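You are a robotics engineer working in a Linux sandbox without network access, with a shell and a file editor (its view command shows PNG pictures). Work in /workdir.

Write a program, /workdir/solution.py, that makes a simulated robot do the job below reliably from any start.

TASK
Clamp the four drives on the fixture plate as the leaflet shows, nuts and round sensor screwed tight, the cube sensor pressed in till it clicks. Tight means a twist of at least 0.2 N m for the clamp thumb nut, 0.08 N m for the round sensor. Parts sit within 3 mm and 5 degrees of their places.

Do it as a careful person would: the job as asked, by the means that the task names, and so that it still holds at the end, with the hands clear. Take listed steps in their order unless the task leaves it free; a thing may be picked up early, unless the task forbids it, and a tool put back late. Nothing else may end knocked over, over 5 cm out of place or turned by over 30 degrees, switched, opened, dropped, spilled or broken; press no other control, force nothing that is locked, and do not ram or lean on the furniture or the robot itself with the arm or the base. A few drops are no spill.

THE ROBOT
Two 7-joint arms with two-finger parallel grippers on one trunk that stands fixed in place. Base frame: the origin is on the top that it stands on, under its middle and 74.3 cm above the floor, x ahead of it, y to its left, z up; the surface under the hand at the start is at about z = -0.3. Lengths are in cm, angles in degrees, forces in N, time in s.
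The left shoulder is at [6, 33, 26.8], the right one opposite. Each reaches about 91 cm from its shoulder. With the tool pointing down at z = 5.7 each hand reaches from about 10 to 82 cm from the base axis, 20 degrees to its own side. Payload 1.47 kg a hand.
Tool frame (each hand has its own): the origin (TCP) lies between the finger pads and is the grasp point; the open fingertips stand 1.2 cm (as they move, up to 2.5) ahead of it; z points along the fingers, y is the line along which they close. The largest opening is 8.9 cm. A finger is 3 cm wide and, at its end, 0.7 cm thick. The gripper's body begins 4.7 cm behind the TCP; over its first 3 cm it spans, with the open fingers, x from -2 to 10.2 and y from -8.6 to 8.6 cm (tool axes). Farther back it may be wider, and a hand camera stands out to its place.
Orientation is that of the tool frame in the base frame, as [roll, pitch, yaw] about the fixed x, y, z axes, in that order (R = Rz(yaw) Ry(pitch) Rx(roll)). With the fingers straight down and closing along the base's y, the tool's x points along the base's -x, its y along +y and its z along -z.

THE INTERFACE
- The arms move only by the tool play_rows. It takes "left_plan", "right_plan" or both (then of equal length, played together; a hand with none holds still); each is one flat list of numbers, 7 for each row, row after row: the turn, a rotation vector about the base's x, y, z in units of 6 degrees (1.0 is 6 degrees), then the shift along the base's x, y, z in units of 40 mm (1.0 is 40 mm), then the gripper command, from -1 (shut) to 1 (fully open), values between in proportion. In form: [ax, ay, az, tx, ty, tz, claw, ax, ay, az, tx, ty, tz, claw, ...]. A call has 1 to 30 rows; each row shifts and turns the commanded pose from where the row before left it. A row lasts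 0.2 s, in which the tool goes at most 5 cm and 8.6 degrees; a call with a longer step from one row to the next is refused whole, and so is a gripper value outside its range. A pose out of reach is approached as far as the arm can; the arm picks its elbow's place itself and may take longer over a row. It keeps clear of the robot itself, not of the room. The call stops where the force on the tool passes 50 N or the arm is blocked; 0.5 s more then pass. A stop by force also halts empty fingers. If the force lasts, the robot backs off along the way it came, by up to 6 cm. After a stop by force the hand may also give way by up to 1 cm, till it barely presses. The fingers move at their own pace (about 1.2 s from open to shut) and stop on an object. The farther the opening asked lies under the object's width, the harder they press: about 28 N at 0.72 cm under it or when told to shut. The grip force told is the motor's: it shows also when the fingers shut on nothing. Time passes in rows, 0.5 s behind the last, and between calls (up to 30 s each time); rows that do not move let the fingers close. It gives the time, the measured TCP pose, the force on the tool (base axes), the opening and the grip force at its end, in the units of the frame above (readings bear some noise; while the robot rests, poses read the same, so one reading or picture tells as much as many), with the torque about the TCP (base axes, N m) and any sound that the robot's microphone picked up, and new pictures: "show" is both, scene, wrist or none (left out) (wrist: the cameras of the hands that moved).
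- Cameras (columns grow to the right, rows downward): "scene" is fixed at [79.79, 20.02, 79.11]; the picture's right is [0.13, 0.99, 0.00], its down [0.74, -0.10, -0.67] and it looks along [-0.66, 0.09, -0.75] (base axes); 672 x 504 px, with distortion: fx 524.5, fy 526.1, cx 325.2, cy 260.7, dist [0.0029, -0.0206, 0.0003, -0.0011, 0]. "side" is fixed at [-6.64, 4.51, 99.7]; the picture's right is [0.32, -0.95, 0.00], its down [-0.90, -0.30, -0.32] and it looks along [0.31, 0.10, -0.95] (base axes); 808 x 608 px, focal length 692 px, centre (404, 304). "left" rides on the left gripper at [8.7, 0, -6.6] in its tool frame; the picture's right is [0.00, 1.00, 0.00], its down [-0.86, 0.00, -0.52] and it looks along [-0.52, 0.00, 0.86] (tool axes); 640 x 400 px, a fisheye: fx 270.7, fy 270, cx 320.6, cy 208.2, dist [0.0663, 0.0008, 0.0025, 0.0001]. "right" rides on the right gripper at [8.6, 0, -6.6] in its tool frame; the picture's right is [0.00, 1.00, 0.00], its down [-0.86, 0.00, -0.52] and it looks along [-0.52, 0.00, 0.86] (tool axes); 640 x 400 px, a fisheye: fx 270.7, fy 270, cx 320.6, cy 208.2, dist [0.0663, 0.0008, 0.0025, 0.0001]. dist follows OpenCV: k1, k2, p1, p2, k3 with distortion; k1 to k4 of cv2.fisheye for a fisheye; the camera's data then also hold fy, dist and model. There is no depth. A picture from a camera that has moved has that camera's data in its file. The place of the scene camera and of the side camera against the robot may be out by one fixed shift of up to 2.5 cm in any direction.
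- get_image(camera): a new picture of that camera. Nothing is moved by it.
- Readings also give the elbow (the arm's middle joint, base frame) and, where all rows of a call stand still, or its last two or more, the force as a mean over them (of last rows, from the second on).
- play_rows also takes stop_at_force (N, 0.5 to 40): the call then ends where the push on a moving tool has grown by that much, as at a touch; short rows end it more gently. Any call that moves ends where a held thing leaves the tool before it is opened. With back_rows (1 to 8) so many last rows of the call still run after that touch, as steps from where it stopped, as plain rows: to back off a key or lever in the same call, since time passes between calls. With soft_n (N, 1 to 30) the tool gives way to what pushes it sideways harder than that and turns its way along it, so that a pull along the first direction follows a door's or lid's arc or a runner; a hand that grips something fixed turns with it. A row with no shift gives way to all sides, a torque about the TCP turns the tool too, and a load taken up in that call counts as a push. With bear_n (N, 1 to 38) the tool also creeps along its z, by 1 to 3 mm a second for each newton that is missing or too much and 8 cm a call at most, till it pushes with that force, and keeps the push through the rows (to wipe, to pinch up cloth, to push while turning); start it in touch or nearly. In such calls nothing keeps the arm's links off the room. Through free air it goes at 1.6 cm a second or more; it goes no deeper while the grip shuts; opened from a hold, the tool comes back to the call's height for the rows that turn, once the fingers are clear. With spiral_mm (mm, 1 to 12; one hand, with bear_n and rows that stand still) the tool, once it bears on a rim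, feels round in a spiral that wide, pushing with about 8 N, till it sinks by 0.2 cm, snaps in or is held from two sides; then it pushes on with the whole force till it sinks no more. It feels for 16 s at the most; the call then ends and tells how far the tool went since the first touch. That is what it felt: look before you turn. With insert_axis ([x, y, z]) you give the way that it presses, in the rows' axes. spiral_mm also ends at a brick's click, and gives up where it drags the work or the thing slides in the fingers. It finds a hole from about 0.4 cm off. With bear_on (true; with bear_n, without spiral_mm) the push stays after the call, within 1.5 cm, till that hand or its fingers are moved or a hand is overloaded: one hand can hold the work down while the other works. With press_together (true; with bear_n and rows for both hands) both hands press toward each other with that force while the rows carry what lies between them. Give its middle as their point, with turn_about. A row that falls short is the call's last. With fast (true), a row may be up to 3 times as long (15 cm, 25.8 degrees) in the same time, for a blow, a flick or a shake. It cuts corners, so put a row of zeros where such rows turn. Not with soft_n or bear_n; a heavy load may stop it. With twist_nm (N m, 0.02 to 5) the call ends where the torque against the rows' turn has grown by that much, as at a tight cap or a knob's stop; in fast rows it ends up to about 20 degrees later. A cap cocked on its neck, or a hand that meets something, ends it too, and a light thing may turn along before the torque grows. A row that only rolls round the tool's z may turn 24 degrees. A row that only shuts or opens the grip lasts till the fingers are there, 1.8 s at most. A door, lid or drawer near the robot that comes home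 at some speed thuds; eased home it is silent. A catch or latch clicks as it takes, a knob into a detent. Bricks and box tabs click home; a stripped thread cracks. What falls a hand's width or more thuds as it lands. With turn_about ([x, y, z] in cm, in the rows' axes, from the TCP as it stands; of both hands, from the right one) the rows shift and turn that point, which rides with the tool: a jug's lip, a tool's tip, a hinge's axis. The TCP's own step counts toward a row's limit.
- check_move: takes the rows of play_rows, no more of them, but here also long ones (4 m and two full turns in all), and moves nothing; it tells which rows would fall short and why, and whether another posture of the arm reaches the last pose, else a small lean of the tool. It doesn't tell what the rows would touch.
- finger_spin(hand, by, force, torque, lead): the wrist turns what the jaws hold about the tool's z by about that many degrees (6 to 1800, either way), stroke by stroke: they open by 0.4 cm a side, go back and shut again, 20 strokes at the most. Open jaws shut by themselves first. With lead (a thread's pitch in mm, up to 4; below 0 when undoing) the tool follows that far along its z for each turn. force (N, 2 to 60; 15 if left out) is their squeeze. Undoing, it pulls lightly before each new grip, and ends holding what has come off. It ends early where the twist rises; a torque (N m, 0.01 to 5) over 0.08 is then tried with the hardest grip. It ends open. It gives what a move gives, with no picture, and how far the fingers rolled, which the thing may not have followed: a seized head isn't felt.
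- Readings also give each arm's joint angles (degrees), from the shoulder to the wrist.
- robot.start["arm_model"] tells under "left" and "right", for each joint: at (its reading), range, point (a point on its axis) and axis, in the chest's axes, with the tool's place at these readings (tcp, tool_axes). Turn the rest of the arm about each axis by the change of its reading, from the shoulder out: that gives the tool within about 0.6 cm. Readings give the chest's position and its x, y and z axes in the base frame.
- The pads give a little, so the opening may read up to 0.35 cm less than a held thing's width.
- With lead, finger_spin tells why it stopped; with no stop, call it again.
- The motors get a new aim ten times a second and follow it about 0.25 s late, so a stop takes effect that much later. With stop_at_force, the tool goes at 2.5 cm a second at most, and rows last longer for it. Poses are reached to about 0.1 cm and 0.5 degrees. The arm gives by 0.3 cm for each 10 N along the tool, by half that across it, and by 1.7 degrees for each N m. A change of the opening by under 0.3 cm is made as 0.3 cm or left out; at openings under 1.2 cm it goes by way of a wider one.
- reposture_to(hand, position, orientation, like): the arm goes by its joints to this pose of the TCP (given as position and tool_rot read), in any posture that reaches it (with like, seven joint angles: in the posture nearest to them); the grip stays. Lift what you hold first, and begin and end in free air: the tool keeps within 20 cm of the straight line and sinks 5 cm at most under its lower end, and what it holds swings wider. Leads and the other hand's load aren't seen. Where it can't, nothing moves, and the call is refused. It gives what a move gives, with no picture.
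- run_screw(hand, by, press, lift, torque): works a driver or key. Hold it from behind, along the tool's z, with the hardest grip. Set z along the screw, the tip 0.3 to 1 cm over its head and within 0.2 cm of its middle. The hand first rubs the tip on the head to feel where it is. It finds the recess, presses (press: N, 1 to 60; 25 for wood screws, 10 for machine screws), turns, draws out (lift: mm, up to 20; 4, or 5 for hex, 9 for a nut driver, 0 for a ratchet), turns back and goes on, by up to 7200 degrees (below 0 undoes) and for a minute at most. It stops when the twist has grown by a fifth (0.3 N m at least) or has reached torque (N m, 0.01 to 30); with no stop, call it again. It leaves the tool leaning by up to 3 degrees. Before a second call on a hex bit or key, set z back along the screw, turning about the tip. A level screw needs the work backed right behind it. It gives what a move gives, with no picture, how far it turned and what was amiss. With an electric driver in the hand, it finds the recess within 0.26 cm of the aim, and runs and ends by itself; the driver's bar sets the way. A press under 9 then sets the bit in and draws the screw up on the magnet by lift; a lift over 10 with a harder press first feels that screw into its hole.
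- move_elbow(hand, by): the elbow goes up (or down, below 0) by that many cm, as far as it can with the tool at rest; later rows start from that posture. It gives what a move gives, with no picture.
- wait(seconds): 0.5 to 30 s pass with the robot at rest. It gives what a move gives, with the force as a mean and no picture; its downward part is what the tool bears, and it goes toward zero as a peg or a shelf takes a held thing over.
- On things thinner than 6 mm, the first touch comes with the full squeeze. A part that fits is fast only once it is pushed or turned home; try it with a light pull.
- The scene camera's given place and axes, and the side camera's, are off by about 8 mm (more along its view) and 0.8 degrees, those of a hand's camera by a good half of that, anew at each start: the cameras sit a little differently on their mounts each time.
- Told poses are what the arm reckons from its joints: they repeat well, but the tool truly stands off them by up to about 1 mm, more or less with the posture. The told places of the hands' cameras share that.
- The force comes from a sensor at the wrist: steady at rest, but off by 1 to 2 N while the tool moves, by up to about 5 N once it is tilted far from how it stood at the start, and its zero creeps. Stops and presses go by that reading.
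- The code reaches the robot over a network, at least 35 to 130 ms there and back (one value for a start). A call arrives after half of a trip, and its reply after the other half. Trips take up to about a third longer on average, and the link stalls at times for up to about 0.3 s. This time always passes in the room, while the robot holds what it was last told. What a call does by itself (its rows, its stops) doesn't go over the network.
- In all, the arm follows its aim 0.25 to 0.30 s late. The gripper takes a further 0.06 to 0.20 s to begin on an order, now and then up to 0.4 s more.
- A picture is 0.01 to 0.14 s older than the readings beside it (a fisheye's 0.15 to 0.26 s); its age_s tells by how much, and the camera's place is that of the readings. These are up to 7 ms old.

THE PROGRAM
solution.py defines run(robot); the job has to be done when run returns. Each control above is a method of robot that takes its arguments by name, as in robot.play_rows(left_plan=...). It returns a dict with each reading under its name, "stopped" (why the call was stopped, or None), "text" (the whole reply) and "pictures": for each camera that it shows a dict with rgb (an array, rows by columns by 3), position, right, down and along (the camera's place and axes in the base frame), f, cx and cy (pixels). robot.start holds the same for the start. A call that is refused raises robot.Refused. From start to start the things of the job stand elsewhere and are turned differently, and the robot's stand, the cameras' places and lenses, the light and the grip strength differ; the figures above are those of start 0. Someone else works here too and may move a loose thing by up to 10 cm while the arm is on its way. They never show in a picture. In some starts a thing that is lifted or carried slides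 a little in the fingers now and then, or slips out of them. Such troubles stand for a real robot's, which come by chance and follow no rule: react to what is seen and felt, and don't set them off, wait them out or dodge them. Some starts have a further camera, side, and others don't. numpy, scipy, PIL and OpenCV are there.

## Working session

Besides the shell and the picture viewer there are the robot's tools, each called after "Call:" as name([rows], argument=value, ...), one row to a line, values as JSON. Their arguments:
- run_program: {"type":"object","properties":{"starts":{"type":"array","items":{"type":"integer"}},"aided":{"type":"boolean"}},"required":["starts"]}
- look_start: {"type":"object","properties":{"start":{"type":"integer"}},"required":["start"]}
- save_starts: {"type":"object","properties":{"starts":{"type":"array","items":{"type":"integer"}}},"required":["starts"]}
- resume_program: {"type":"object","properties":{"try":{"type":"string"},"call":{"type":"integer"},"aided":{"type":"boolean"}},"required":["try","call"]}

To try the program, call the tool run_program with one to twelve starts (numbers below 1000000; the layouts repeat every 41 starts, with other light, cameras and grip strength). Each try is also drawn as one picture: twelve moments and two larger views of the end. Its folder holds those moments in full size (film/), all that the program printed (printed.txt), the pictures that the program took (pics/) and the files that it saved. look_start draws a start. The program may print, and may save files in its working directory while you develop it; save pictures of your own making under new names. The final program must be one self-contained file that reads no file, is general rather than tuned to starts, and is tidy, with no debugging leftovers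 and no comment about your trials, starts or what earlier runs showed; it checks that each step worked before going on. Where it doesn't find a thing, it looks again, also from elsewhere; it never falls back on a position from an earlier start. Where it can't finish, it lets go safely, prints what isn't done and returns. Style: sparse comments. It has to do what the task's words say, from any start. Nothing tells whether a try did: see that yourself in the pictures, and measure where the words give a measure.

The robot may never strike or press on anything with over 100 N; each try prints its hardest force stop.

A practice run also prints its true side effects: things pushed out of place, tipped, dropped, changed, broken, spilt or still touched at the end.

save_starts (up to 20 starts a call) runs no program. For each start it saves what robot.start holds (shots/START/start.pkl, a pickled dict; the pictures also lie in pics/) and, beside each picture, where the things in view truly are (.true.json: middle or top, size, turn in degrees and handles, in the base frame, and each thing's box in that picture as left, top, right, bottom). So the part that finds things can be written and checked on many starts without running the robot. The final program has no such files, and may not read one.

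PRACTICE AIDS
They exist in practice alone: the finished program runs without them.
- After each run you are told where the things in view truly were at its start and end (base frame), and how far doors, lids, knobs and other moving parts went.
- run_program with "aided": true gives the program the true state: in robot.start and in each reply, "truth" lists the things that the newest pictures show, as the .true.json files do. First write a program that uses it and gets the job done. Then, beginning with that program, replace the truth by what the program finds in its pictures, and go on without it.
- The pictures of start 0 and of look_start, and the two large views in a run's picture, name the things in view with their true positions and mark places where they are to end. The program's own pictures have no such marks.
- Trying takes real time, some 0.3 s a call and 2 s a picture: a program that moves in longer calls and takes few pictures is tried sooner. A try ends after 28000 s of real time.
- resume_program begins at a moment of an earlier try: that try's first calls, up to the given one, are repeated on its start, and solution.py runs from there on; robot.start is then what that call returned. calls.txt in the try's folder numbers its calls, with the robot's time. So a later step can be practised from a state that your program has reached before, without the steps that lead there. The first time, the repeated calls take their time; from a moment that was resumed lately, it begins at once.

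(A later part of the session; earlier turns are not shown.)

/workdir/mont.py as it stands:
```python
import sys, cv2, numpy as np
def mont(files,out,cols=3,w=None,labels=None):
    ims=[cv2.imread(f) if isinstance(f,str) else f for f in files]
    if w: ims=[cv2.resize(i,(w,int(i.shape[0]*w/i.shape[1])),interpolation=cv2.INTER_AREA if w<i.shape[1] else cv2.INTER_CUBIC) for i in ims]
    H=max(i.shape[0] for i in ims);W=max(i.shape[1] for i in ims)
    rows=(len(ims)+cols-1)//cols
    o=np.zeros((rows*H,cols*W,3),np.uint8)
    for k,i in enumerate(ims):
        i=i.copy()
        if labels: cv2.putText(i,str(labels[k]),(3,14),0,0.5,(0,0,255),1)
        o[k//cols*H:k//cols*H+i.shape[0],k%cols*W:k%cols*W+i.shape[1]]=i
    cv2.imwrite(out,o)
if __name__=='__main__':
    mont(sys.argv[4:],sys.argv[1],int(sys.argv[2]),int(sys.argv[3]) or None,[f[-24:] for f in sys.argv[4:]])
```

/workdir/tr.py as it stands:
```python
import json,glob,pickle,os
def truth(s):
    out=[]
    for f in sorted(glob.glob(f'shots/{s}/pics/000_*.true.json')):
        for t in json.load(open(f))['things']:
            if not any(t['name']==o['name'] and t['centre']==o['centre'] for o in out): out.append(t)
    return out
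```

```bash
cd /workdir && cat src/h_*.py; cat mk.sh build.py ed.py dev_log.py t3.py lg.sh lc.sh
```

```text
from g_motion import *  #dev


# ---------------------------------------------------------------- finding things

LAYER = 0.6
# Each kind's telling paint, the least score of a true fit, and the sides that can face up, the usual one first.
LOOKS = {
    "plate": ("pale", 0.35, [Z]),
    "board": ("dark", 0.45, [Z]),
    "rack": ("dark", 0.35, [Z]),
    "full board": ("dark", 0.4, [Z]),
    "full rack": ("blue", 0.25, [Z]),
    "comb": ("cream", 0.35, [Z, Y, -Y, -Z, X, -X]),
    "bar": ("pale", 0.36, [Z, -Z, Y, X]),
    "sleeve": ("black", 0.2, [Z, X]),
    "nut": ("brass", 0.35, [Z, -Z, X]),
    "round": ("maroon", 0.3, [unit((0, 1, -0.05)), Z]),
    "cube": ("purple", 0.3, [X, Z]),
    **{colour: ("brass" if colour == "yellow" else colour, 0.25, [Z, X, -X, Y, -Y]) for colour in DRIVES},
}
# Turns after which a part looks nearly the same.
DOUBLES = {
    "round": [turn(Y, 180)],
    "cube": [turn(X, 90), turn(X, 180), turn(X, 270), turn(Y, 90), turn(Y, 270)],
    **dict.fromkeys(("plate", "full board", "full rack", "comb") + DRIVES, [turn(Z, 180)]),
}


def likeness(part, fit):
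    """1 or more where a fit shows the part; the round sensor shows little of itself from above."""
    return fit.score / LOOKS[part.kind][1] * (2.7 if part.kind == "round" and tilt_of(fit.pose) < 20 else 1)


def confirms(part, fit):
    """Where a part is expected, clear edges make up for colours dulled by shade or glare."""
    return likeness(part, fit) > (0.5 if fit.edges > 0.4 else 1)


def resting(shape, up):
    """The shape's pose with this side up, over the origin and touching z = 0."""
    T = pose(R=Rotation.align_vectors([Z], [up])[0].as_matrix()) @ pose(-shape.centre)
    return shift(z=-apply(T, shape.corners)[:, 2].min()) @ T


def on_grid(level):
    return np.dstack([GRID, np.full(GRID.shape[:2], level)])


class Census:
    """For points over the bench, the share of some views in which they show each paint."""

    def __init__(self, views, world):
        self.views, self.world, self.level = views, world, world.level
        self.sights, self.shares = {}, {}

    def sight(self, layer):
        if layer not in self.sights:
            P, self.sights[layer] = on_grid(self.level + layer * LAYER), []
            for view in self.views:
                pixels = view.project(P)
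                weight = view.lookup(view.open_area, pixels) * view.frames(pixels) * np.minimum(40 / norm(P - view.eye), 1.3) ** 3
                self.sights[layer].append((np.float32(pixels), np.float32(weight)))
        return self.sights[layer]

    def share(self, paint, layer):
        if (paint, layer) not in self.shares:
            sights = self.sight(layer)
            shown = sum(view.lookup(view.masks[paint], pixels) * weight for view, (pixels, weight) in zip(self.views, sights))
            self.shares[paint, layer] = shown / (sum(weight for _, weight in sights) + 0.3)
        return self.shares[paint, layer]

    def guesses(self, part, up, base, area, count):
        """The poses, with this side up at this height, at which the colours suit a part best."""
        shape, paint, rng = part.shape, LOOKS[part.kind][0], np.random.default_rng(0)
        T = shift(z=base) @ resting(shape, up)
        P, N, colours = apply(T, shape.skin), shape.skin_normals @ T[:3, :3].T, shape.skin_paints
        upper = (N[:, 2] > 0.5) | (P[:, 2] > max(base + 3, P[:, 2].max() - 1.5))
        inside = [(P[i], colours[i]) for i in rng.permutation(np.flatnonzero(upper & np.isin(colours, list(self.views[0].masks))))[:70]]
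        top = P[colours == paint, 2].max()
        ring = (P + 0.8 * N)[(np.abs(N[:, 2]) < 0.5) & (P[:, 2] <= top)]
        if part.kind == "round" and up[2] > 0.5:
            # Slanted views show an upright band in front of the foot of its axis.
            inside, top = [((base + z) * Z, colour) for z, colour in ((0, paint), (LAYER, paint), (3, "olive"))], base
        ring = ring[body_distance(apply(inv(T), ring) - shape.centre, shape.half, shape.is_round) > 0.5]
        ring = rng.permutation(ring) * [1, 1, 0] + top * Z
        side = np.round(np.arctan2(*(ring[:, :2] / np.abs(ring[:, :2]).max(0)).T) / (np.pi / 2)) % 4

        likely = ndimage.maximum_filter(self.share(paint, round(top / LAYER)), 4 * int(shape.half.max()) + 3)
        cells = np.argwhere(area & (likely > min(0.35, 0.6 * likely[area].max(initial=0))))
        yaws = np.arange(0, 360, 7.5 if np.ptp(P[:, :2]) > 5 else 22.5)

        def shown(point, its_paint):
            padded = np.pad(self.share(its_paint, round(point[2] / LAYER)), 40)
            steps, stride = np.round((spin(2, np.radians(yaws)) @ point)[:, :2] / CELL).astype(int), [padded.shape[1], 1]
            return padded.ravel()[((cells + 40) @ stride)[:, None] + steps @ stride]

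        beside = [sum(shown(p, paint) for p in group) / max(len(group), 1) for group in (ring[side == k][:12] for k in range(4))]
        scores = sum(shown(*probe) for probe in inside) / len(inside) - 0.4 * (np.mean(beside, 0) + np.max(beside, 0))
        found = []
        while len(found) < count and scores.max(initial=0) > 0.08:
            i, k = np.unravel_index(scores.argmax(), scores.shape)
            found.append((scores[i, k], flat(*GRID[tuple(cells[i])], self.level, yaws[k]) @ T))
            alike = (np.abs(wrap(yaws - yaws[k], 180)) < 35) | (shape.is_round and abs(up[2]) > 0.5)
            scores[np.ix_(norm(cells - cells[i]) * CELL < max(1.5, 0.5 * shape.half.max()), alike)] = 0
        return found

    def find(self, part, ups, bases, near=None):
        """Looks for a part on the given sides and heights; sets its pose and tells whether it was found."""
        world, shape, others = self.world, part.shape, self.world.around(part)
        P = on_grid(self.level + 1)
        area = ndimage.binary_dilation(world.bench if world.bare is None else world.bare > 0, iterations=3)
        area &= world.robot_distance(P) > 0
        if near is not None:
            area &= norm(GRID - near[:2]) < 18
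        guesses = []
        for up, base in itertools.product(ups, bases):
            free, P = area.copy(), on_grid(self.level + base)[area]
            if not (up[2] > 0.5 and base == HOLDER_FLOORS.get(part.kind)):
                middle = apply(resting(shape, up), shape.centre)
                free[area] = ((world.part_distance(P + middle, [part]) > shape.half.min() - 0.7)
                              & (world.part_distance(P, [part]) < (0.7 if base else np.inf)))
            for twin, _ in others:
                if twin.kind == part.kind:
                    free &= norm(GRID - twin.centre[:2]) > 1.5
            guesses += self.guesses(part, up, base, free, 2 if base else 5)
        guesses.sort(key=lambda guess: -guess[0])
        size = shape.half.max()
        spread = leeway(0.3, 0.3, 8 / size, min(10, 20 / size))
        poses = [T for score, T in guesses[:6 if len(ups) == 1 else 24] if score > 0.35 * guesses[0][0]]
        if part.kind != "cube":
            poses = [double for T in poses for double in doubles(part, T)]
        fits = [Fit(best_views(self.views, shape, T, others, 4), shape, T, spread, others) for T in poses]
        fits = [f for f in fits if f.evidence > 15 and world.supports(part, f.pose)]
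        self.note = [round(float(g[0]), 2) for g in guesses[:3]], [round(float(f.score), 2) for f in fits], None  #dev
        if not fits:
            return False
        best = max(fits, key=lambda fit: likeness(part, fit))
        best = settle_double(best_views(self.views, shape, best.pose, others, 7), part, best.pose, others)
        self.note = *self.note[:2], best  #dev
        if likeness(part, best) < 1 or not world.supports(part, best.pose):
            return False
        if part.kind == "plate" and world.clutter is None:
            world.level = best.pose[2, 3]
        part.lay(world.settled(shape, best.pose))
        return True


def best_views(views, shape, T, others, count):
    P = apply(T, shape.skin[::len(shape.skin) // 40])
    worth = [view.sees(P, others).mean() / norm(view.eye - P.mean(0)) ** 2 for view in views]
    return [views[i] for i in np.argsort(worth)[::-1][:count]]


def pin_tint(views, shape, T, others):
    """How brassy the pictures are where a sensor in this pose has its pin."""
    pin, tints = np.array([[0, 0, 2 * shape.half[2] - 0.25]]), []
    for view in views:
        if view.sees(apply(T, pin), others)[0] and not shape.solids[0].hides(pin, apply(inv(T), view.eye))[0]:
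            r, g, b = np.log(view.lookup(view.image, view.project(apply(T, pin[0]))) + 8)
            tints.append((r + g) / 2 - b + 0.2)
    return np.sum(tints) / (len(tints) + 0.5)


def doubles(part, T):
    pivot = part.shape.solids[0].centre if part.kind == "cube" else part.shape.centre
    return [T] + [T @ about(pivot, double) for double in DOUBLES.get(part.kind, [])]


def settle_double(views, part, T, others):
    """The fit at the right one of the poses in which a part looks nearly the same."""
    shape = part.shape
    spread = leeway(0.12, 0.12, 4 / shape.half.max(), 4 / shape.half.max())

    def merit(A):
        if part.kind == "cube":
            return pin_tint(views, shape, A, others)
        if part.kind == "plate":
            return Fit(views, BOSS_SHAPE, A, leeway(0.05, 0.05, 0.1, 0.1), others).edges
        return Fit(views, shape, A, spread, others).total

    settle_double.note = sorted(round(merit(A), 2) for A in doubles(part, T))[::-1][:2]  #dev
    return Fit(views, shape, max(doubles(part, T), key=merit), spread, others)


def bench_seen(census):
    """The cells that show the bench or a known part on it."""
    world = census.world
    shown = ndimage.binary_opening(census.share("bench", 0) > 0.22, iterations=2)
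    patches, _ = ndimage.label(shown | (world.part_distance(on_grid(world.level + 0.3)) < 0.8))
    sure = ndimage.binary_erosion(census.share("bench", 0) > 0.7, iterations=4)
    return np.isin(patches, patches[sure])


def outline_bench(census):
    seen = bench_seen(census)
    outline = cv2.convexHull(np.int32(np.argwhere(seen)[:, ::-1]))
    census.world.bench = cv2.fillConvexPoly(np.zeros(seen.shape, np.uint8), outline, 1) > 0


def map_bench(census):
    """Notes where the leaflets and unknown things stand, and where the bench is bare."""
    world, seen = census.world, bench_seen(census)
    far = GRID[..., 0] > LEAFLET_NEAREST
    behind = far & (np.cumsum(seen[::-1], 0)[::-1] == 0) & (GRID[..., 1] < GRID[seen & far, 1].max())
    behind = ndimage.binary_opening(behind, np.ones((1, 15)))
    world.leaflets = ndimage.distance_transform_edt(~behind, (CELL * np.cos(LEAFLET_LEAN), CELL)) - CELL / 2
    strange = world.bench & ~seen & (world.leaflets > 1) & (world.robot_distance(on_grid(world.level)) > 1)
    strange = ndimage.binary_opening(strange, np.ones((9, 9)))
    world.clutter = ndimage.distance_transform_edt(~strange) * CELL - CELL / 2
    world.bare = ndimage.distance_transform_edt(np.pad(world.bench & ~strange & ~behind, 1))[1:-1, 1:-1] * CELL
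#!/bin/bash
# dev build
head -2 dev_truth.py > /tmp/dev_kinds.py
python3 build.py src/[a-z]_*.py /tmp/dev_kinds.py dev_log.py "$@" && python3 -m py_compile solution.py
import sys,glob
files=sys.argv[1:] or sorted(glob.glob('src/[a-z]_*.py'))
out=''
for f in files:
    t=''.join(l for l in open(f) if '#dev' not in l or (sys.argv[1:] and 'import' not in l))
    out+=t.strip('\n')+'\n\n\n'
open('solution.py','w').write(out.rstrip('\n')+'\n')
def sub(p,a,b):
    import glob
    p=glob.glob(f'src/{p}_*.py')[0] if len(p)==1 else p
    s=open(p).read();assert s.count(a)==1,(p,a,s.count(a));open(p,'w').write(s.replace(a,b))
def cut(p,a,z,b):
    import glob
    p=glob.glob(f'src/{p}_*.py')[0] if len(p)==1 else p
    s=open(p).read();assert s.count(a)==1,(p,a,s.count(a));i=s.index(a);j=s.index(z,i) if z else len(s);open(p,'w').write(s[:i]+b+s[j:])
import time as _time, pickle as _pickle, traceback as _tb
_call = Hand.call
DEV={'n':0,'data':[],'log':open('log.txt','w'),'t0':_time.time(),'truth':[]}
np.set_printoptions(linewidth=200,suppress=True,precision=2)
def log(*a):
    print(*a,file=DEV['log'],flush=True)
def _logged(self, control, **a):
    try: r=_call(self, control, **a)
    except self.robot.Refused as e:
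        log('   REFUSED',control,e,np.round(a.get('like',0)),np.round(a.get('position',0),1)); raise
    DEV['n']+=1
    if control not in('get_image',):
        L=self.readings;h=self.name
        known=('time_s','chest','left_','right_')
        extra=[l for l in r['text'].split('\n') if not l.startswith(known) and 'joints allow' not in l]
        o={k:v for k,v in a.items() if not k.endswith('plan') and k not in('position','orientation','like','hand','seconds')}
        n=len(a.get(h+'_plan',[]))//7
        if control!='wait' or extra or DEV.get('all'):
            log(f"   #{DEV['n']} {L['time_s']} {h[0]} {control[:6]}{n or ''} {o or ''} p{L[h+'_position']} r{L[h+'_tool_rot']} F{L[h+'_wrist_force']} T{L[h+'_wrist_torque']} w{L[h+'_gripper_width']}/{L[h+'_gripper_force']}".replace(', ',',').replace("'",''),
              ('q'+str(np.round(L[h+'_joint angles']).astype(int).tolist()).replace(' ','')+' d%.0f'%np.abs(self.joints-a.get('like',self.joints)).max()) if control in('reposture_to','finger_spin') else '',' | '.join(extra))
    else:
        c=a['camera'];DEV['truth']=r.get('truth') or []
        DEV['data'].append(dict(n=DEV['n'],tag=DEV.get('tag'),hand=self.name,camera=c,pic={k:v for k,v in r['pictures'][c].items() if k!='rgb'},tool=self.pose,opening=self.opening,
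             q={k.name:k.joints for k in (self,self.other)},truth=r.get('truth'),load=self.load and self.load.name,held=self.held,mount=self.mount,gains=self.gains,level=self.world.level,
             parts={p.name:(p.kind,None if p.pose is None else p.pose.copy()) for p in self.world.parts}))
    return r
Hand.call=_logged
def dump():
    _pickle.dump(DEV['data'],open('views.pkl','wb'))
    if 'job' in DEV:
        J=DEV['job'];W=J.world
        _pickle.dump(DEV.get('states',[]),open('states.pkl','wb'))
def snapshot(tag):
    J=DEV['job'];W=J.world
    DEV.setdefault('states',[]).append(dict(n=DEV['n'],tag=tag,level=W.level,maps=(W.leaflets,W.bench,W.clutter,W.bare),parts=[(p.kind,p.name,p.pose,p.last_seen) for p in W.parts],
        hands=[(h.name,h.mount,h.gains,h.aim,h.asked) for h in J.hands],steps=[(s.done,s.fastened) for s in J.steps]))
def off(part,T):
    c=[t for t in DEV['truth'] if TRUE_KINDS.get(t['name'])==part.kind]
    if T is None or not c: return '-'
    m=apply(T,part.shape.centre);t=min(c,key=lambda t:norm(m-t['centre']))
    return 'off%s yaw%.1f tilt%.1f/%s'%(m-t['centre']+(part.kind=='board')*.8*Z,wrap(yaw_of(T)-t['yaw'],180),tilt_of(T),t['tilt'])
def patch(owner,name,after,before=None):
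    f=owner[name] if isinstance(owner,dict) else getattr(owner,name)
    def g(*a,**k):
        t=_time.process_time()
        if before: before(*a,**k)
        r=f(*a,**k);DEV['dt']=_time.process_time()-t
        try: after(r,*a,**k)
        except Exception: log(_tb.format_exc())
        return r
    owner.__setitem__(name,g) if isinstance(owner,dict) else setattr(owner,name,g)
def _surveyed(r,self):
    DEV['truth']=[t for d in DEV['data'] for t in d['truth'] or []]
    log('SURVEY level %.2f cpu %.0f'%(self.world.level,DEV['dt']))
    for p in self.world.parts: log('  s',p.name,None if p.pose is None else p.centre,off(p,p.pose))
patch(Scout,'survey',_surveyed)
patch(Scout,'fit',lambda f,self,part,views,T,aside,up=.08:log('  fit v%d'%(len(DEV['data'])-1),part.name,len(views),aside,'e%.2f p%.2f s%.2f n%.0f'%(f.edges,f.paint,f.score,f.evidence),'moved',apply(f.pose,part.shape.centre)-apply(T,part.shape.centre),off(part,f.pose)))
def _sl(r,self,hand,view):
    c,w,slid=self.note;T=view.tool@hand.held
    log('  load v%d'%(len(DEV['data'])-1),'close e%.2f n%.0f wide e%.2f'%(c.edges,c.evidence,w.edges),'SLID' if slid else '','by',apply(hand.held,hand.load.shape.centre)-apply(DEV['held'],hand.load.shape.centre),'%.1f'%gap(hand.held,DEV['held'])[1],off(hand.load,T))
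patch(Scout,'sight_load',_sl,lambda self,hand,view:DEV.update(held=hand.held))
patch(Scout,'locate',lambda r,self,part,*a:log('LOCATED',part.name,part.centre,off(part,part.pose)),lambda self,part,*a:log('LOCATE',part.name))
patch(Census,'find',lambda r,self,part,*a:log('  find',part.name,r,self.note[:2],self.note[2] and 's%.2f'%self.note[2].score,'%.0fs'%DEV['dt']))
def _plan(r,hands,part,seats,sweep,ahead=True):
    if ahead: log('PLAN',part.name,'sweep',sweep,r and (r[0].name,'cost %.1f'%r[1].cost,'open %.2f'%r[1].opening,'seat' if any(r[2] is s for s in seats) else 'bench',r[2][:3,3]),'%.0fs'%DEV['dt'])
patch(globals(),'plan',_plan)
def _do(self,step):
    DEV['tag']=step.part.name;log('STEP',step.part.name,'call',DEV['n'],'t',self.hands[0].readings['time_s']);snapshot(step.part.name);dump()
patch(Job,'do',lambda r,self,step:log('DONE',step.part.name,DEV.get('misfit')),_do)
patch(Step,'sits',lambda r,self,*a:DEV.update(misfit=np.array(self.misfit())))
patch(Job,'offer',lambda r,self,hand,T,entry:log('  offered',(hand.pose-T)[:3,3]),lambda self,hand,T,entry:log('  offer',T[:3,3]))
patch(Job,'__init__',lambda r,self,robot:DEV.update(job=self))
patch(Trouble,'__init__',lambda r,self,*a:log('TROUBLE',*a))
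_run=run
def run(robot):
    try: _run(robot)
    except BaseException: log(_tb.format_exc());raise
    finally: log('END t',DEV['job'].hands[0].readings['time_s'],'real %.0f'%(_time.time()-DEV['t0']));dump()
from dv import *
def tight(p,T,g):
    r=[]
    for i,Pt in enumerate(hand_points((g.width,g.opening))):
        Pt=apply(T@g.tool,Pt);m=(.12,.45)[i]
        r+=[(W.distance(Pt,W.parts).min()-m,i,'wall/clutter'),(W.robot_distance(Pt).min()-1-m,i,'robot'),(Pt[:,2].min()-W.level-(0,.7)[i],i,'table')]
        r+=[(q.distance(Pt).min()-m+1e-3,i,q.name) for q in W.parts if q is not p]
    return min(r)
for s in map(int,sys.argv[1:]):
    rb=Rb();rb.start=pickle.load(open(f'shots/{s}/start.pkl','rb'));R=dict(rb.start)
    try: W=true_world(tr.truth(s))
    except KeyError as e: print(s,'missing',e);continue
    H=[Hand(rb,h,R,W) for h in HANDS];H[0].other,H[1].other=H[1],H[0]
    P={p.name:p for p in W.parts};out=[];t0=time.time();n={}
    for st in leaflet_steps(P['plate1']):
        k=st.part.kind;n[k]=n.get(k,0)+1;name=k+str(n[k])
        if name not in P: out.append(name+'?');continue
        p=P[name];p.lay(p.pose);base=P['plate1'].pose@(shift(z=9.1) if k=='cube' else np.eye(4));S=[base@a for a in st.seats];o=name[:2]+':'
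        for i in range(4):
            sw=seat_sweep(H,p,S);b=sw is not None and plan(H,p,S,sw)
            if k=='round' and sw!=45: o+=f'[{sw}]'
            if not b:
                o+='NONE(pick %.2f %d %s;'%max(tight(p,p.pose,g) for g in shifting_grasps(p,side_up(p.pose)))+' place %.2f %d %s)'%max(tight(p,T,g) for g in upright_grasps(p) for T in S[:1]);p.lay(S[0]);break
            o+=b[0].name[0]+('%.0f'%b[1].cost if b[1].cost>.5 else '');p.lay(b[2]);H.sort(key=lambda h:h is not b[0])
            if any(b[2] is T for T in S): break
        if len(o)>5 and not(k in('round','cube') and sum(c in 'lr' for c in o[3:])==2): out.append(o)
    print(s,' '.join(out),round(time.time()-t0),flush=True)
#!/bin/bash
# lg.sh RUN START : the log without calls
grep -E '^(  (fit|s|load|offer|offered|find) |[A-Z]{3})' runs/$1_start$2/log.txt | cut -c1-${3:-170}
#!/bin/bash
# lc.sh RUN START FROM_PATTERN COUNT : compact log with calls
grep -A ${4:-60} -m1 -E "$3" runs/$1_start$2/log.txt | sed 's/stopped in row \([0-9]*\) ([a-z]* hand): the force on the tool changed.*/TOUCH\1/; s/{stop_at_force: /{/; s/ T\[[^]]*\]//; s/play_r/p/; s/^ *//' | cut -c1-${5:-210}
```

View /workdir/start0/pics/000_scene.png

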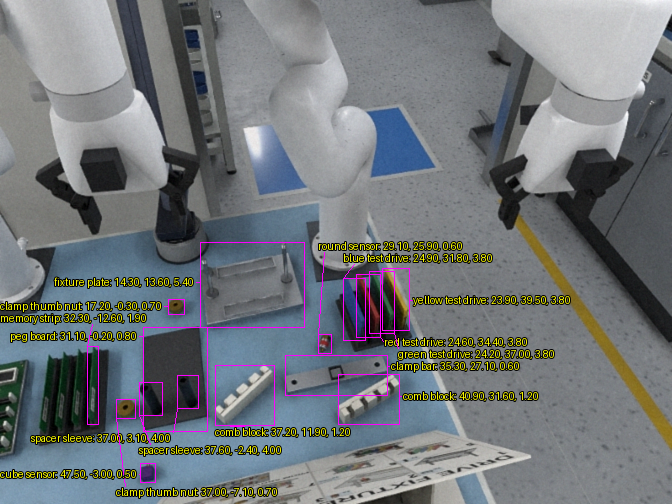

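```bash
cd /workdir && cat dv.py; sed -n 1,246p src/c_*.py | grep -n "^[A-Z_, ]* = \|^def \|^class " | cut -c1-200
```

```text
import sys,pickle,time,glob,os;sys.path.insert(0,'src')
import importlib
globals().update({k:v for k,v in importlib.import_module(sorted(os.path.basename(f)[:-3] for f in glob.glob('src/[a-z]_*.py'))[-1]).__dict__.items() if not k.startswith('__')})
from d_vision import *
from mont import mont
import tr
exec(open('dev_truth.py').read())
np.set_printoptions(linewidth=200,suppress=True,precision=3)
class Rb: start=pickle.load(open('shots/0/start.pkl','rb'))
def load(path,told_mount=False):
    D=pickle.load(open(path+'/views.pkl','rb'));R=dict(Rb.start);W=World();H={h:Hand(Rb,h,R,W) for h in HANDS};H['left'].other=H['right'];H['right'].other=H['left'];V=[]
    pics=[f for f in sorted(glob.glob(path+'/pics/*.png'),key=lambda f:int(os.path.basename(f).split('_')[0])) if not os.path.basename(f).startswith('000_')]
    for i,d in enumerate(D):
        if 'rgb' not in d['pic']: d['pic']['rgb']=cv2.imread(pics[i-len(D)])[...,::-1].copy()
        h=d['hand'];a=H[h]
        for k in HANDS: R[k+'_joint angles']=d['q'][k]
        R[h+'_position']=d['tool'][:3,3];R[h+'_tool_rot']=Rotation.from_matrix(d['tool'][:3,:3]).as_euler('xyz',degrees=True);R[h+'_gripper_width']=d['opening']
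        a.load=d['load'] and Part(d['parts'][d['load']][0],d['load']);a.held=d['held']
        if told_mount: a.mount=d['mount'];a.gains=d.get('gains',a.gains)
        v=View(d['pic'],a);v.d=d;V.append(v)
    for a in H.values(): a.load=None
    return W,H,V
def things(V):
    out=[]
    for v in V:
        for t in v.d['truth'] or []:
            if not any(t['name']==o['name'] and norm(np.subtract(t['centre'],o['centre']))<.3 for o in out): out.append(t)
    return out
def overlay(v,shape,T,others=(),size=380,half=None,found=False):
    o=Outline(v,shape,T,others,0)
    u=v.project(apply(T,shape.corners)) if not o.count else o.pixels
    c=(u.min(0)+u.max(0))/2;half=half or np.ptp(u,axis=0).max()/2+8;k=size/2/half
    im=cv2.warpAffine((255*(v.rgb[...,::-1]/255.)**.7).astype(np.uint8),np.array([[k,0,size/2-k*c[0]],[0,k,size/2-k*c[1]]]),(size,size),flags=cv2.INTER_CUBIC)
    if o.count:
        for p,a in zip(o.pixels,o.agreement(np.zeros(6),1).max(1)): cv2.circle(im,tuple((((p-c)*k+size/2)*16).astype(int).tolist()),14,(0,255,0) if a>.4 else (0,0,255),-1,cv2.LINE_AA,4)
    return im
def loadcal(s):
    W,H,V=load(f'runs/010_start{s}');f=f'runs/010_start{s}/cal.pkl'
    if not os.path.exists(f): c=calibrate(V);pickle.dump((c,{k:(h.mount,h.gains) for k,h in H.items()}),open(f,'wb'))
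    c,m=pickle.load(open(f,'rb'))
    for k,h in H.items(): h.mount,h.gains=m[k]
    return W,H,V,c
def world_at(W,v,skip=None):
    W.parts=[];W.level=v.d['level']
    for n,(k,T) in v.d['parts'].items():
        p=Part(k,n);W.parts.append(p)
        if T is not None and n!=skip: p.lay(T)
    return next((p for p in W.parts if p.name==skip),None)
def state(run,s,tag):
    st=[x for x in pickle.load(open(f'runs/{run}_start{s}/states.pkl','rb')) if x['tag']==tag][0]
    J=Job(Rb);W=J.world;W.level=st['level'];W.leaflets,W.bench,W.clutter,W.bare=st['maps']
    W.parts+=[Part(k,n) for k,n,_,_ in st['parts'][len(W.parts):]]
    for p,(k,n,T,l) in zip(W.parts,st['parts']): p.pose,p.last_seen=T,l
    for a,x in zip(J.steps,st['steps']): a.done,a.fastened=x
    return J,W,next(a for a in J.steps if a.part.name==tag)
def tight(W,p,T,g):
    r=[]
    for i,Pt in enumerate(hand_points((g.width,g.opening))):
        Pt=apply(T,Pt);m=(.12,.45)[i]
        r+=[(W.leaflet_distance(Pt).min()-m,i,'wall'),(W.distance(Pt,W.parts).min()-m+1e-4,i,'clutter'),(W.robot_distance(Pt).min()-.2-m,i,'robot'),(W.berth_distance(Pt).min()-m,i,'berth'),(Pt[:,2].min()-W.level-(0,.7)[i],i,'table')]
        r+=[(q.distance(Pt).min()-m+1e-3,i,q.name) for q in W.placed([p])]
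    return '%.2f %d %s'%min(r)
6:class Solid:
58:def prism(outline, z0, z1, paint, drawn="all"):
63:def block(x0, x1, y0, y1, z0, z1, paint, drawn="all"):
67:def rod(radius, z0, z1, paint, drawn="all", at=(0, 0), sides=32):
72:def rail(axis, start, end, profile, paint):
77:class Shape:
91:                P = a + np.outer((np.arange(count) + 0.5) / count, b - a)
92:                P = P[~self.seam(P, n1, n2, [s for s in others if s.paint == solid.paint])]
95:            P, N = solid.skin(1.6 * spacing)
119:PLATE_TOP, STUD_X, STUD_TOP, COLLAR_TOP = 1.2, 7.2, 11.25, 1.5
120:BOSS, BOSS_TOP, BOSS_STUD_TOP = (7.4, -5.2), 2.4, 2.9
121:POCKET_Y, RIM_TOP = 4.8, 1.6
122:SLOTS, SLOT_FLOOR = (-3.9, -1.3, 1.3, 3.9), 0.8
123:SLEEVE_SEAT, SLEEVE_LENGTH, BAR_THICKNESS, CLIP_TOP = 1.78, 7.32, 1.2, 1.6
124:RACK_FLOOR, BOARD_TOP, PEGS = 0.6, 0.6, ((-2.8, 6.2), (2.8, 6.2))
126:DRIVES = ("red", "yellow", "blue", "green")
129:def plate_shape():
144:def comb_shape():
156:def bar_shape():
166:def drive_shape(paint):
171:SHAPES = {
190:STOCK = {
196:BOSS_SHAPE = Shape(SHAPES["plate"].solids[1:3], 0.12)
198:FULL_OPENING = 8.9
201:def tip_reach(opening):
206:def finger_solids(opening):
213:def pads_shape(opening):
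224:def shell(low, high, spacing):
227:    P = np.stack(np.meshgrid(*axes), -1).reshape(-1, 3)
232:def hand_points(openings):
```

```bash
cd /workdir && grep -l check_move *.py; grep -h -m3 "check_" runs/*/calls.txt | cut -c1-400 | head -8; grep -h "repost" runs/022_start3/log.txt | grep -i stopped | cut -c1-520 | head -3; grep -h "robot's body" runs/022_start*/log.txt | cut -c150-600 | head -5; ls runs | tail -20
```

```text
exp_flip.py
21 23.8 s check_move
27 31.1 s check_move
29 32.0 s check_move
4 6.4 s check_move
5 6.6 s check_move
6 6.7 s check_move
   #160 372.7 r repost  p[25.73,17.88,17.43] r[-179.6,0.3,-97.3] F[0.3,-0.1,0.3] T[0.05,0.06,-0.01] w0.0/22.4 q[100,20,-36,104,13,59,157] d2 heard: thud | stopped (right hand): the held thing left the tool; the commanded pose is now the measured one
   #251 528.0 r repost  p[66.52,-44.54,37.12] r[169.7,-21.6,-1.2] F[1.1,-4.6,0.0] T[0.58,0.23,-0.32] w3.91/0.1 q[-54,15,53,89,-24,61,7] d44 stops so far: 1, the hardest at 77 N | stopped (right hand): the force on the tool passed its limit at 77 N (the readings are from after the stop); the commanded pose is now the measured one
   #252 529.1 r repost  p[67.01,-43.9,36.34] r[177.1,-23.6,0.5] F[-6.3,-7.5,0.7] T[0.11,0.06,0.1] w3.91/0.0 q[-58,15,55,91,-14,56,-1] d25 stops so far: 2, the hardest at 77 N | stopped (right hand): the force on the tool passed its limit at 65 N (the readings are from after the stop); the commanded pose is now the measured one
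 approached as far as the arm can: row 6 (row 6: the arm would meet the robot's body; short by 0.4 cm and 0.0 degrees)
ch, approached as far as the arm can: row 20 (row 20: the arm would meet the robot's body; short by 0.5 cm and 0.0 degrees)
 reach, approached as far as the arm can: row 18 (row 18: the arm would meet the robot's body; short by 0.3 cm and 0.0 degrees)
reach, approached as far as the arm can: row 18 (row 18: the arm would meet the robot's body; short by 0.4 cm and 0.0 degrees)
f reach, approached as far as the arm can: row 18 (row 18: the arm would meet the robot's body; short by 0.5 cm and 0.0 degrees)
015_start6
016_start0
016_start1
016_start14
016_start6
017_start14
018_start14
019_start1
019_start14
019_start5
020_start1
021_start1
022_start0
022_start14
022_start2
022_start3
022_start4
022_start42
022_start6
022_start7
```

```bash
cd /workdir && sed -n 119,246p src/c_*.py; grep -n -B12 -A6 "did not close on the cube" runs/022_start42/log.txt | cut -c1-230 | head -60
```

```text
PLATE_TOP, STUD_X, STUD_TOP, COLLAR_TOP = 1.2, 7.2, 11.25, 1.5
BOSS, BOSS_TOP, BOSS_STUD_TOP = (7.4, -5.2), 2.4, 2.9
POCKET_Y, RIM_TOP = 4.8, 1.6
SLOTS, SLOT_FLOOR = (-3.9, -1.3, 1.3, 3.9), 0.8
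SLEEVE_SEAT, SLEEVE_LENGTH, BAR_THICKNESS, CLIP_TOP = 1.78, 7.32, 1.2, 1.6
RACK_FLOOR, BOARD_TOP, PEGS = 0.6, 0.6, ((-2.8, 6.2), (2.8, 6.2))
# The leaflet's order, toward the round sensor.
DRIVES = ("red", "yellow", "blue", "green")


def plate_shape():
    solids = [block(-9, 9, -6.8, 6.8, 0, PLATE_TOP - 0.06, "pale", "top"), rod(1.0, PLATE_TOP, BOSS_TOP, "steel", at=BOSS),
              rod(0.25, BOSS_TOP, BOSS_STUD_TOP, "steel", "", BOSS, 8)]
    bodies = [((0, 0, RIM_TOP / 2), (9, 6.8, RIM_TOP / 2), False), ((*BOSS, BOSS_TOP / 2), (1, 1, BOSS_TOP / 2), True)]
    for side in (-1, 1):
        at = (side * STUD_X, 0)
        solids += [rod(1.25, PLATE_TOP, COLLAR_TOP, "steel", at=at), rod(0.4, COLLAR_TOP, STUD_TOP, "steel", "upper", at)]
        bodies.append(((*at, STUD_TOP / 2), (0.4, 0.4, STUD_TOP / 2), True))
        for axis, length, inner in ((0, 5.75, 1.05), (1, 1.45, 5.35)):
            profile = np.array([(0, PLATE_TOP), (0.4, PLATE_TOP), (0.4, RIM_TOP), (0.15, RIM_TOP), (0, RIM_TOP - 0.15)])
            wall = rail(axis, -length, length, profile + [inner, 0], "steel")
            solids += [wall.moved(flat(0, side * POCKET_Y, 0, yaw)) for yaw in (0, 180)]
    return Shape(solids, 0.25, bodies)


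def comb_shape():
    solids = [rail(0, -5.3, 5.3, [(-1, 0), (-0.25, 0), (-0.25, 2.75), (-0.5, 3), (-1, 3)], "cream"),
              block(-5.3, 5.3, -0.25, 1, 0, SLOT_FLOOR, "cream")]
    for x in (-2.6, 0, 2.6):
        tooth = np.array([(-0.88, SLOT_FLOOR), (0.88, SLOT_FLOOR), (0.88, 2.75), (0.64, 3), (-0.64, 3), (-0.88, 2.75)])
        solids.append(rail(1, -0.25, 1, tooth + [x, 0], "cream"))
    for side in (-1, 1):
        tooth = np.array([(4.32, SLOT_FLOOR), (5.3, SLOT_FLOOR), (5.3, 3), (4.56, 3), (4.32, 2.75)])
        solids.append(rail(1, -0.25, 1, tooth * [side, 1], "cream"))
    return Shape(solids, 0.2)


def bar_shape():
    top = BAR_THICKNESS
    wall = rail(0, -1.13, 1.13, [(0.83, top + 0.02), (1.13, top + 0.02), (1.13, CLIP_TOP), (0.83, CLIP_TOP)], "dark")
    return Shape([block(-8.6, 8.6, -1.5, 1.5, top - 0.03, top, "pale", "top"),
                  block(-8.6, 8.6, -1.5, 1.5, 0, top - 0.03, "steel", "")]
                 + [rod(0.5, top, top + 0.005, "hole", "top", (x, 0)) for x in (-STUD_X, STUD_X)]
                 + [wall.moved(turn(Z, yaw)) for yaw in (0, 90, 180, 270)], 0.2,
                 [((0, 0, top / 2), (8.6, 1.5, top / 2), False), ((0, 0, CLIP_TOP / 2), (1.13, 1.13, CLIP_TOP / 2), False)])


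def drive_shape(paint):
    return Shape([block(-0.34, 0.34, -5, 5, 0, 7, paint), block(-0.348, -0.34, -2.8, 2.8, 1.7, 5, "label", ""),
                  block(-0.22, 0.22, 5, 5.008, 0.8, 5.2, "hole", "")], 0.25)


SHAPES = {
    "plate": plate_shape(),
    "comb": comb_shape(),
    "bar": bar_shape(),
    "sleeve": Shape([rod(0.9, 0, SLEEVE_LENGTH, "black"), rod(0.5, -0.005, SLEEVE_LENGTH + 0.005, "hole")],
                    0.15, is_round=True),
    "nut": Shape([rod(0.8, 0, 0.7, "brass"), rod(1.33, 0.7, 1.9, "brass"), rod(0.44, -0.005, 1.905, "hole")],
                 0.12, is_round=True),
    "round": Shape([rod(0.93, 0, 0.8, "olive", sides=6), rod(0.8, 0.8, 2.5, "steel"), rod(0.81, 1.25, 2.15, "maroon"),
                    Solid(rod(0.8, 2.5, 2.6, "steel").low, rod(0.7, 2.5, 2.6, "steel").high, "steel", "top"),
                    rod(0.28, 2.6, 3.1, "olive", sides=16)], 0.1, is_round=True),
    "cube": Shape([block(-0.785, 0.785, -0.785, 0.785, 0, 1.585, "purple"), rod(0.26, 1.6, 2.2, "olive", sides=16)], 0.1),
    "board": Shape([block(-5, 5, -9, 9, 0, BOARD_TOP, "dark")], 0.4,
                   [((0, 0, BOARD_TOP / 2), (5, 9, BOARD_TOP / 2), False)] + [((*p, 1.1), (0.4, 0.4, 1.1), True) for p in PEGS]),
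    "rack": Shape([block(-5.5, 5.5, -6, 6, 0, RACK_FLOOR, "dark"), block(-4.75, 4.75, -5.5, 5.5, RACK_FLOOR, 2.4, "dark", "")],
                  0.4, [((0, 0, 0.3), (5.5, 6, 0.3), False), ((0, 0, 1.2), (4.75, 5.5, 1.2), False)]),
    **{colour: drive_shape("brass" if colour == "yellow" else colour) for colour in DRIVES},
}
# What the two holders come stocked with.
STOCK = {
    "rack": [(colour, shift(x, 0, RACK_FLOOR)) for colour, x in zip(("yellow", "green", "red", "blue"), SLOTS)],
    "board": [("sleeve", shift(*peg, BOARD_TOP)) for peg in PEGS],
}
SHAPES.update({f"full {holder}": Shape(SHAPES[holder].solids + [s.moved(T) for kind, T in stock for s in SHAPES[kind].solids], 0.35)
               for holder, stock in STOCK.items()})
BOSS_SHAPE = Shape(SHAPES["plate"].solids[1:3], 0.12)

FULL_OPENING = 8.9


def tip_reach(opening):
    """How far the fingertips stand ahead of the TCP; they swing forward as they close."""
    return np.sqrt(5.5 ** 2 - (opening / 2 - 0.9) ** 2) - 3.07


def finger_solids(opening):
    y, z = opening / 2, tip_reach(opening)
    finger = [block(-1.5, 1.5, y, y + 0.7, z - 3.8, z, "dark"), block(-1.3, 1.3, y + 0.7, y + 1.35, z - 4.5, z - 1.2, "dark", ""),
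              block(-1.9, 1.9, y - 0.3, y + 6, z - 8, z - 3.7, "dark", "")]
    return finger + [s.moved(turn(Z, 180)) for s in finger]


def pads_shape(opening):
    """The fingertips, of which only the silhouette shows."""
    y, z = opening / 2, tip_reach(opening)
    finger = [block(-1.42, 1.42, y, y + 0.2, z - 3.2, z - 0.15, "dark", "upper"),
              block(-1.47, 1.47, y + 0.2, y + 0.7, z - 1.1, z - 0.11, "dark", "upper"),
              block(-1.47, 1.47, y + 0.2, y + 1.3, z - 4, z - 1.1, "dark", "")]
    shape = Shape(finger + [s.moved(turn(Z, 180)) for s in finger], 0.1)
    shape.smooth[:] = True
    return shape


def shell(low, high, spacing):
    """Points on the faces of a box."""
    axes = [np.linspace(a, b, int(np.ceil((b - a) / spacing)) + 1) for a, b in zip(low, high)]
    P = np.stack(np.meshgrid(*axes), -1).reshape(-1, 3)
    return P[(np.isclose(P, low) | np.isclose(P, high)).any(1)]


@functools.lru_cache(None)
def hand_points(openings):
    """Points on the fingers, and on the rest of the hand, in the tool frame."""
    fingers, links = [], []
    for opening in openings:
        y, z = opening / 2, tip_reach(opening)
        fingers += [shell((-1.45, y, z - 3.8), (1.45, y + 0.7, z - 0.03), 0.7),
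                    shell((-1.3, y + 1.35, z - 4.5), (1.3, y + 1.35, z - 1.2), 0.7)]
        links += [shell((-1.5, y + out, z - back), (1.5, y + out, z - back), 0.75)
                  for out, back in ((1.8, 4.5), (2.4, 5.1), (3, 5.7), (3.7, 6), (4.4, 6.3), (5.1, 6.5), (5.1, 7.5))]
    fingers, links = np.concatenate(fingers), np.concatenate(links)
    wrist = shell((-4.3, -5, -16), (3.6, 5, -9), 1.3)
    rest = [links, links * [1, -1, 1], shell((-2.2, -5.3, -8), (2.2, 5.3, -4.7), 1.1),
            wrist[norm(wrist[:, :2]) < 5.6], shell((7, -1.6, -10), (10.5, 1.6, -6), 1.1),
            shell((-5.9, -1.6, -12.2), (-3.5, 1.6, -8.1), 1.2), np.linspace((3.5, 0, -11), (7, 0, -8.5), 5)]
    return np.r_[fingers, fingers * [1, -1, 1]], np.concatenate(rest)
499-   #456 1134.8 r play_r9 {stop_at_force: 8} p[40.85,6.68,6.35] r[-179.5,-59.5,-60.5] F[-2.7,3.2,-0.2] T[-0.3,-0.22,0.1] w2.81/0.0  
500-  fit v89 cube sensor 1 0.1 e0.70 p0.88 s0.61 n38 moved [-0.07  0.09  0.04] off[-0.03  0.09  0.36] yaw0.1 tilt0.3/0
501-   #459 1137.7 r play_r6  p[40.88,6.72,16.06] r[179.8,-59.4,-59.8] F[-2.3,3.1,-0.1] T[-0.27,-0.18,0.06] w2.81/0.0  
502-PLAN cube sensor sweep 0 ('right', 'cost 0.0', 'open 2.80', 'seat', array([22.36, 10.41,  9.82])) 0s
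503-   #460 1139.6 r repost  p[41.99,4.87,16.75] r[179.9,0.0,-59.9] F[0.1,1.2,-0.6] T[-0.2,0.01,0.01] w2.81/0.0 q[39,14,8,110,-2,56,108] d0 
504-   #461 1140.3 r play_r1  p[41.97,4.9,16.73] r[179.9,0.0,-59.9] F[0.1,1.2,-0.6] T[-0.21,0.01,0.01] w2.81/0.2  
505-  fit v90 cube sensor 1 0.25 e0.60 p0.62 s0.37 n29 moved [ 0.16 -0.27 -0.  ] off[ 0.13 -0.19  0.62] yaw-0.1 tilt0.0/0
506-   #464 1145.8 r play_r19 {stop_at_force: 5.0} p[42.17,4.7,7.39] r[179.9,0.0,-59.9] F[0.1,1.1,-0.6] T[-0.19,0.01,0.02] w2.81/0.2  
507-  fit v91 cube sensor 1 0.25 e0.71 p0.83 s0.59 n45 moved [ 0.05 -0.12 -0.  ] off[ 0.18 -0.3   0.62] yaw-0.4 tilt0.0/0
508-  fit v91 cube sensor 2 0.08 e0.61 p0.77 s0.47 n73 moved [-0.01  0.03 -0.  ] off[ 0.17 -0.28  0.62] yaw-0.4 tilt0.0/0
509-   #467 1149.4 r play_r9 {stop_at_force: 5.0} p[42.18,4.61,3.44] r[179.8,0.0,-60.4] F[-0.1,1.3,-0.7] T[-0.23,-0.02,0.02] w2.81/0.1  
510-   #468 1150.7 r play_r1  p[42.17,4.61,3.45] r[179.8,0.0,-60.4] F[-0.1,1.4,-0.6] T[-0.24,-0.02,0.01] w0.0/22.6  
511:TROUBLE the fingers did not close on the cube sensor
512-   #469 1152.9 r play_r8  p[42.17,4.58,16.2] r[179.9,0.0,-60.4] F[-0.1,1.1,-0.7] T[-0.19,-0.01,0.01] w0.0/22.3  
513-LOCATE cube sensor
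514-   #470 1154.4 r repost  p[42.15,-2.62,19.18] r[179.9,-5.8,-90.2] F[-0.3,1.5,-0.7] T[-0.26,-0.05,0.01] w0.0/23.2 q[66,6,-25,116,-2,62,132] d2 
515-   #471 1156.5 r play_r1  p[42.18,-2.61,19.18] r[179.9,-5.8,-90.2] F[0.1,1.7,-0.6] T[-0.29,0.02,0.01] w8.88/0.1  
516-   #474 1160.1 r repost  p[49.27,4.55,19.13] r[180.0,-6.1,0.2] F[-0.4,1.1,-0.8] T[-0.19,-0.08,-0.01] w8.88/0.2 q[31,18,13,101,-10,57,48] d0 
517-   #477 1163.7 r repost  p[42.14,11.67,19.15] r[179.9,-5.9,90.2] F[0.4,0.8,-0.8] T[-0.12,0.07,0.02] w8.88/0.1 q[48,18,2,101,4,56,-42] d1 
```

```bash
cd /workdir && sed -n 478,499p runs/022_start42/log.txt | cut -c1-230; sed -n 518,535p runs/022_start42/log.txt | cut -c1-200 | grep -v '#'; grep -n -A3 check_move exp_flip.py | cut -c1-200; grep -h -i -B1 -A3 "check" runs/00[1-9]*/printed.txt | cut -c1-400 | head -30
```

```text
   #434 1097.3 l repost  p[14.55,80.86,41.3] r[-179.2,7.1,85.5] F[1.3,-1.7,0.4] T[0.25,0.18,-0.05] w3.83/0.0 q[-77,12,-3,70,0,105,5] d3 
   #435 1099.6 r repost  p[47.58,-53.47,29.8] r[-166.4,20.7,-76.2] F[0.6,-0.1,-0.8] T[0.03,0.05,0.05] w1.32/0.2 q[-51,1,13,106,24,82,36] d2 
   #436 1101.0 r repost  p[42.73,-18.03,16.58] r[-179.8,33.9,-83.3] F[0.4,-0.3,-0.1] T[0.02,0.05,0.06] w1.32/0.0 q[-20,-9,25,140,46,58,60] d1 
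   #437 1102.9 r play_r1  p[42.76,-17.98,16.56] r[180.0,33.9,-83.4] F[1.0,0.3,-0.8] T[0.01,0.12,0.1] w2.81/0.1  
  fit v85 cube sensor 1 0.25 e0.71 p0.93 s0.66 n34 moved [ 0.   -0.07  0.  ] off[-0.03 -0.13  0.01] yaw10.6 tilt90.0/90
   #440 1108.9 r play_r21 {stop_at_force: 5.0} p[42.75,-17.93,6.5] r[179.9,33.9,-83.8] F[0.9,0.4,-0.5] T[-0.02,0.12,0.1] w2.81/0.0  
  fit v86 cube sensor 1 0.25 e0.82 p0.83 s0.68 n47 moved [0.02 0.04 0.  ] off[-0.01 -0.08  0.01] yaw-30.3 tilt90.0/90
  fit v86 cube sensor 2 0.08 e0.76 p0.88 s0.67 n81 moved [-0.   -0.02  0.  ] off[-0.02 -0.1   0.01] yaw-26.1 tilt90.0/90
   #443 1112.4 r play_r9 {stop_at_force: 5.0} p[42.81,-17.94,2.56] r[180.0,33.9,-83.8] F[1.0,0.6,-0.9] T[-0.02,0.14,0.11] w2.81/0.2  
   #444 1113.8 r play_r1  p[42.8,-17.94,2.55] r[180.0,33.9,-83.8] F[1.2,0.6,-0.6] T[-0.04,0.13,0.11] w1.58/27.7  
   #445 1115.5 r play_r6 {stop_at_force: 38} p[42.73,-17.96,5.12] r[180.0,33.9,-83.8] F[0.7,0.1,-0.6] T[0.0,0.08,0.06] w1.58/28.2  
   #446 1117.7 r play_r8  p[42.76,-18.02,16.53] r[180.0,33.9,-83.8] F[1.0,0.2,-0.8] T[0.0,0.12,0.09] w1.58/28.1  
   #447 1120.8 r repost  p[40.85,6.73,16.23] r[179.9,-56.1,-60.0] F[-2.5,2.8,-0.1] T[-0.25,-0.21,0.11] w1.58/27.6 q[64,41,5,80,-44,100,138] d1 
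  load v87 close e0.64 n44 wide e0.67 SLID by [ 0.02 -0.01 -0.04] 3.0 off[-0.04  0.08  0.23] yaw-0.0 tilt3.1/4
   #450 1127.9 r play_r27 {stop_at_force: 5.0} p[40.89,6.71,3.06] r[-179.5,-59.1,-60.5] F[-2.3,3.4,0.1] T[-0.25,-0.16,0.05] w1.58/28.1  
  load v88 close e0.64 n44 wide e0.67  by [-0.02 -0.02  0.  ] 0.1 off[-0.05  0.04  0.34] yaw-0.1 tilt0.4/5
  offer [40.82  6.78  2.14]
   #453 1129.8 r play_r1 {stop_at_force: 8} p[40.87,6.72,3.06] r[-179.5,-59.0,-60.5] F[-2.2,3.3,-0.1] T[-0.27,-0.17,0.05] w1.58/27.7  
   #454 1131.3 r play_r5 {stop_at_force: 4} p[40.87,6.77,2.45] r[-179.5,-59.0,-60.5] F[-2.3,3.2,0.5] T[-0.23,-0.14,0.05] w1.58/27.9  stopped in row 5 (right hand): the force on the tool changed by as much as was asked; the command
  offered [ 0.05 -0.01  0.31]
   #455 1132.5 r play_r1  p[40.87,6.78,2.45] r[-179.4,-59.5,-60.6] F[-2.3,3.2,0.2] T[-0.24,-0.17,0.07] w2.81/0.1  
   #456 1134.8 r play_r9 {stop_at_force: 8} p[40.85,6.68,6.35] r[-179.5,-59.5,-60.5] F[-2.7,3.2,-0.2] T[-0.3,-0.22,0.1] w2.81/0.0  
  fit v95 cube sensor 4 0.25 e0.01 p0.05 s0.00 n105 moved [0.18 0.08 0.04] off[5.65 2.7  0.66] yaw-6.8 tilt0.7/0
  fit v95 cube sensor 4 0.25 e0.01 p0.05 s0.00 n105 moved [ 0.25 -0.13  0.06] off[5.52 2.86 0.68] yaw-4.5 tilt0.2/0
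  fit v95 cube sensor 4 0.25 e0.16 p0.06 s0.01 n63 moved [ 0.28 -0.36 -0.19] off[-14.06   8.15  10.13] yaw24.8 tilt3.8/0
  fit v95 cube sensor 4 0.25 e0.17 p0.06 s0.01 n86 moved [ 0.4  -0.42 -0.26] off[-13.94   8.09  10.46] yaw24.3 tilt2.5/0
  find cube sensor True ([0.7, 0.66, 0.65], [0.44, 0.44, 0.23, 0.43, 0.23, 0.21]) s0.44 1s
LOCATED cube sensor [36.75  1.85  0.68] off[ 0.05 -0.05  0.08] yaw89.8 tilt0.4/0
PLAN cube sensor sweep 0 ('left', 'cost 0.0', 'open 2.80', 'seat', array([22.36, 10.41,  9.82])) 0s
  fit v96 cube sensor 1 0.25 e0.67 p0.83 s0.55 n30 moved [ 0.   -0.02  0.01] off[ 0.05 -0.07  0.09] yaw-89.9 tilt0.5/0
  fit v97 cube sensor 1 0.25 e0.66 p0.87 s0.57 n49 moved [-0.08 -0.06  0.  ] off[-0.04 -0.13  0.02] yaw89.6 tilt0.0/0
  fit v97 cube sensor 2 0.08 e0.64 p0.83 s0.53 n78 moved [0.02 0.01 0.  ] off[-0.02 -0.12  0.03] yaw89.6 tilt0.0/0
10:        try: r=robot.check_move(**{h.name+'_plan':rows});log('CHECK',label,[l for l in r['text'].split('\n') if not l.startswith(('time_s','chest','left_','right_'))])
11-        except robot.Refused as e: log('CHECK',label,'refused',e)
12-    # toward the mast with the right hand
13-    R.travel([flat(22,0,17,0)@DOWN]);R.grip(2.8)
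```

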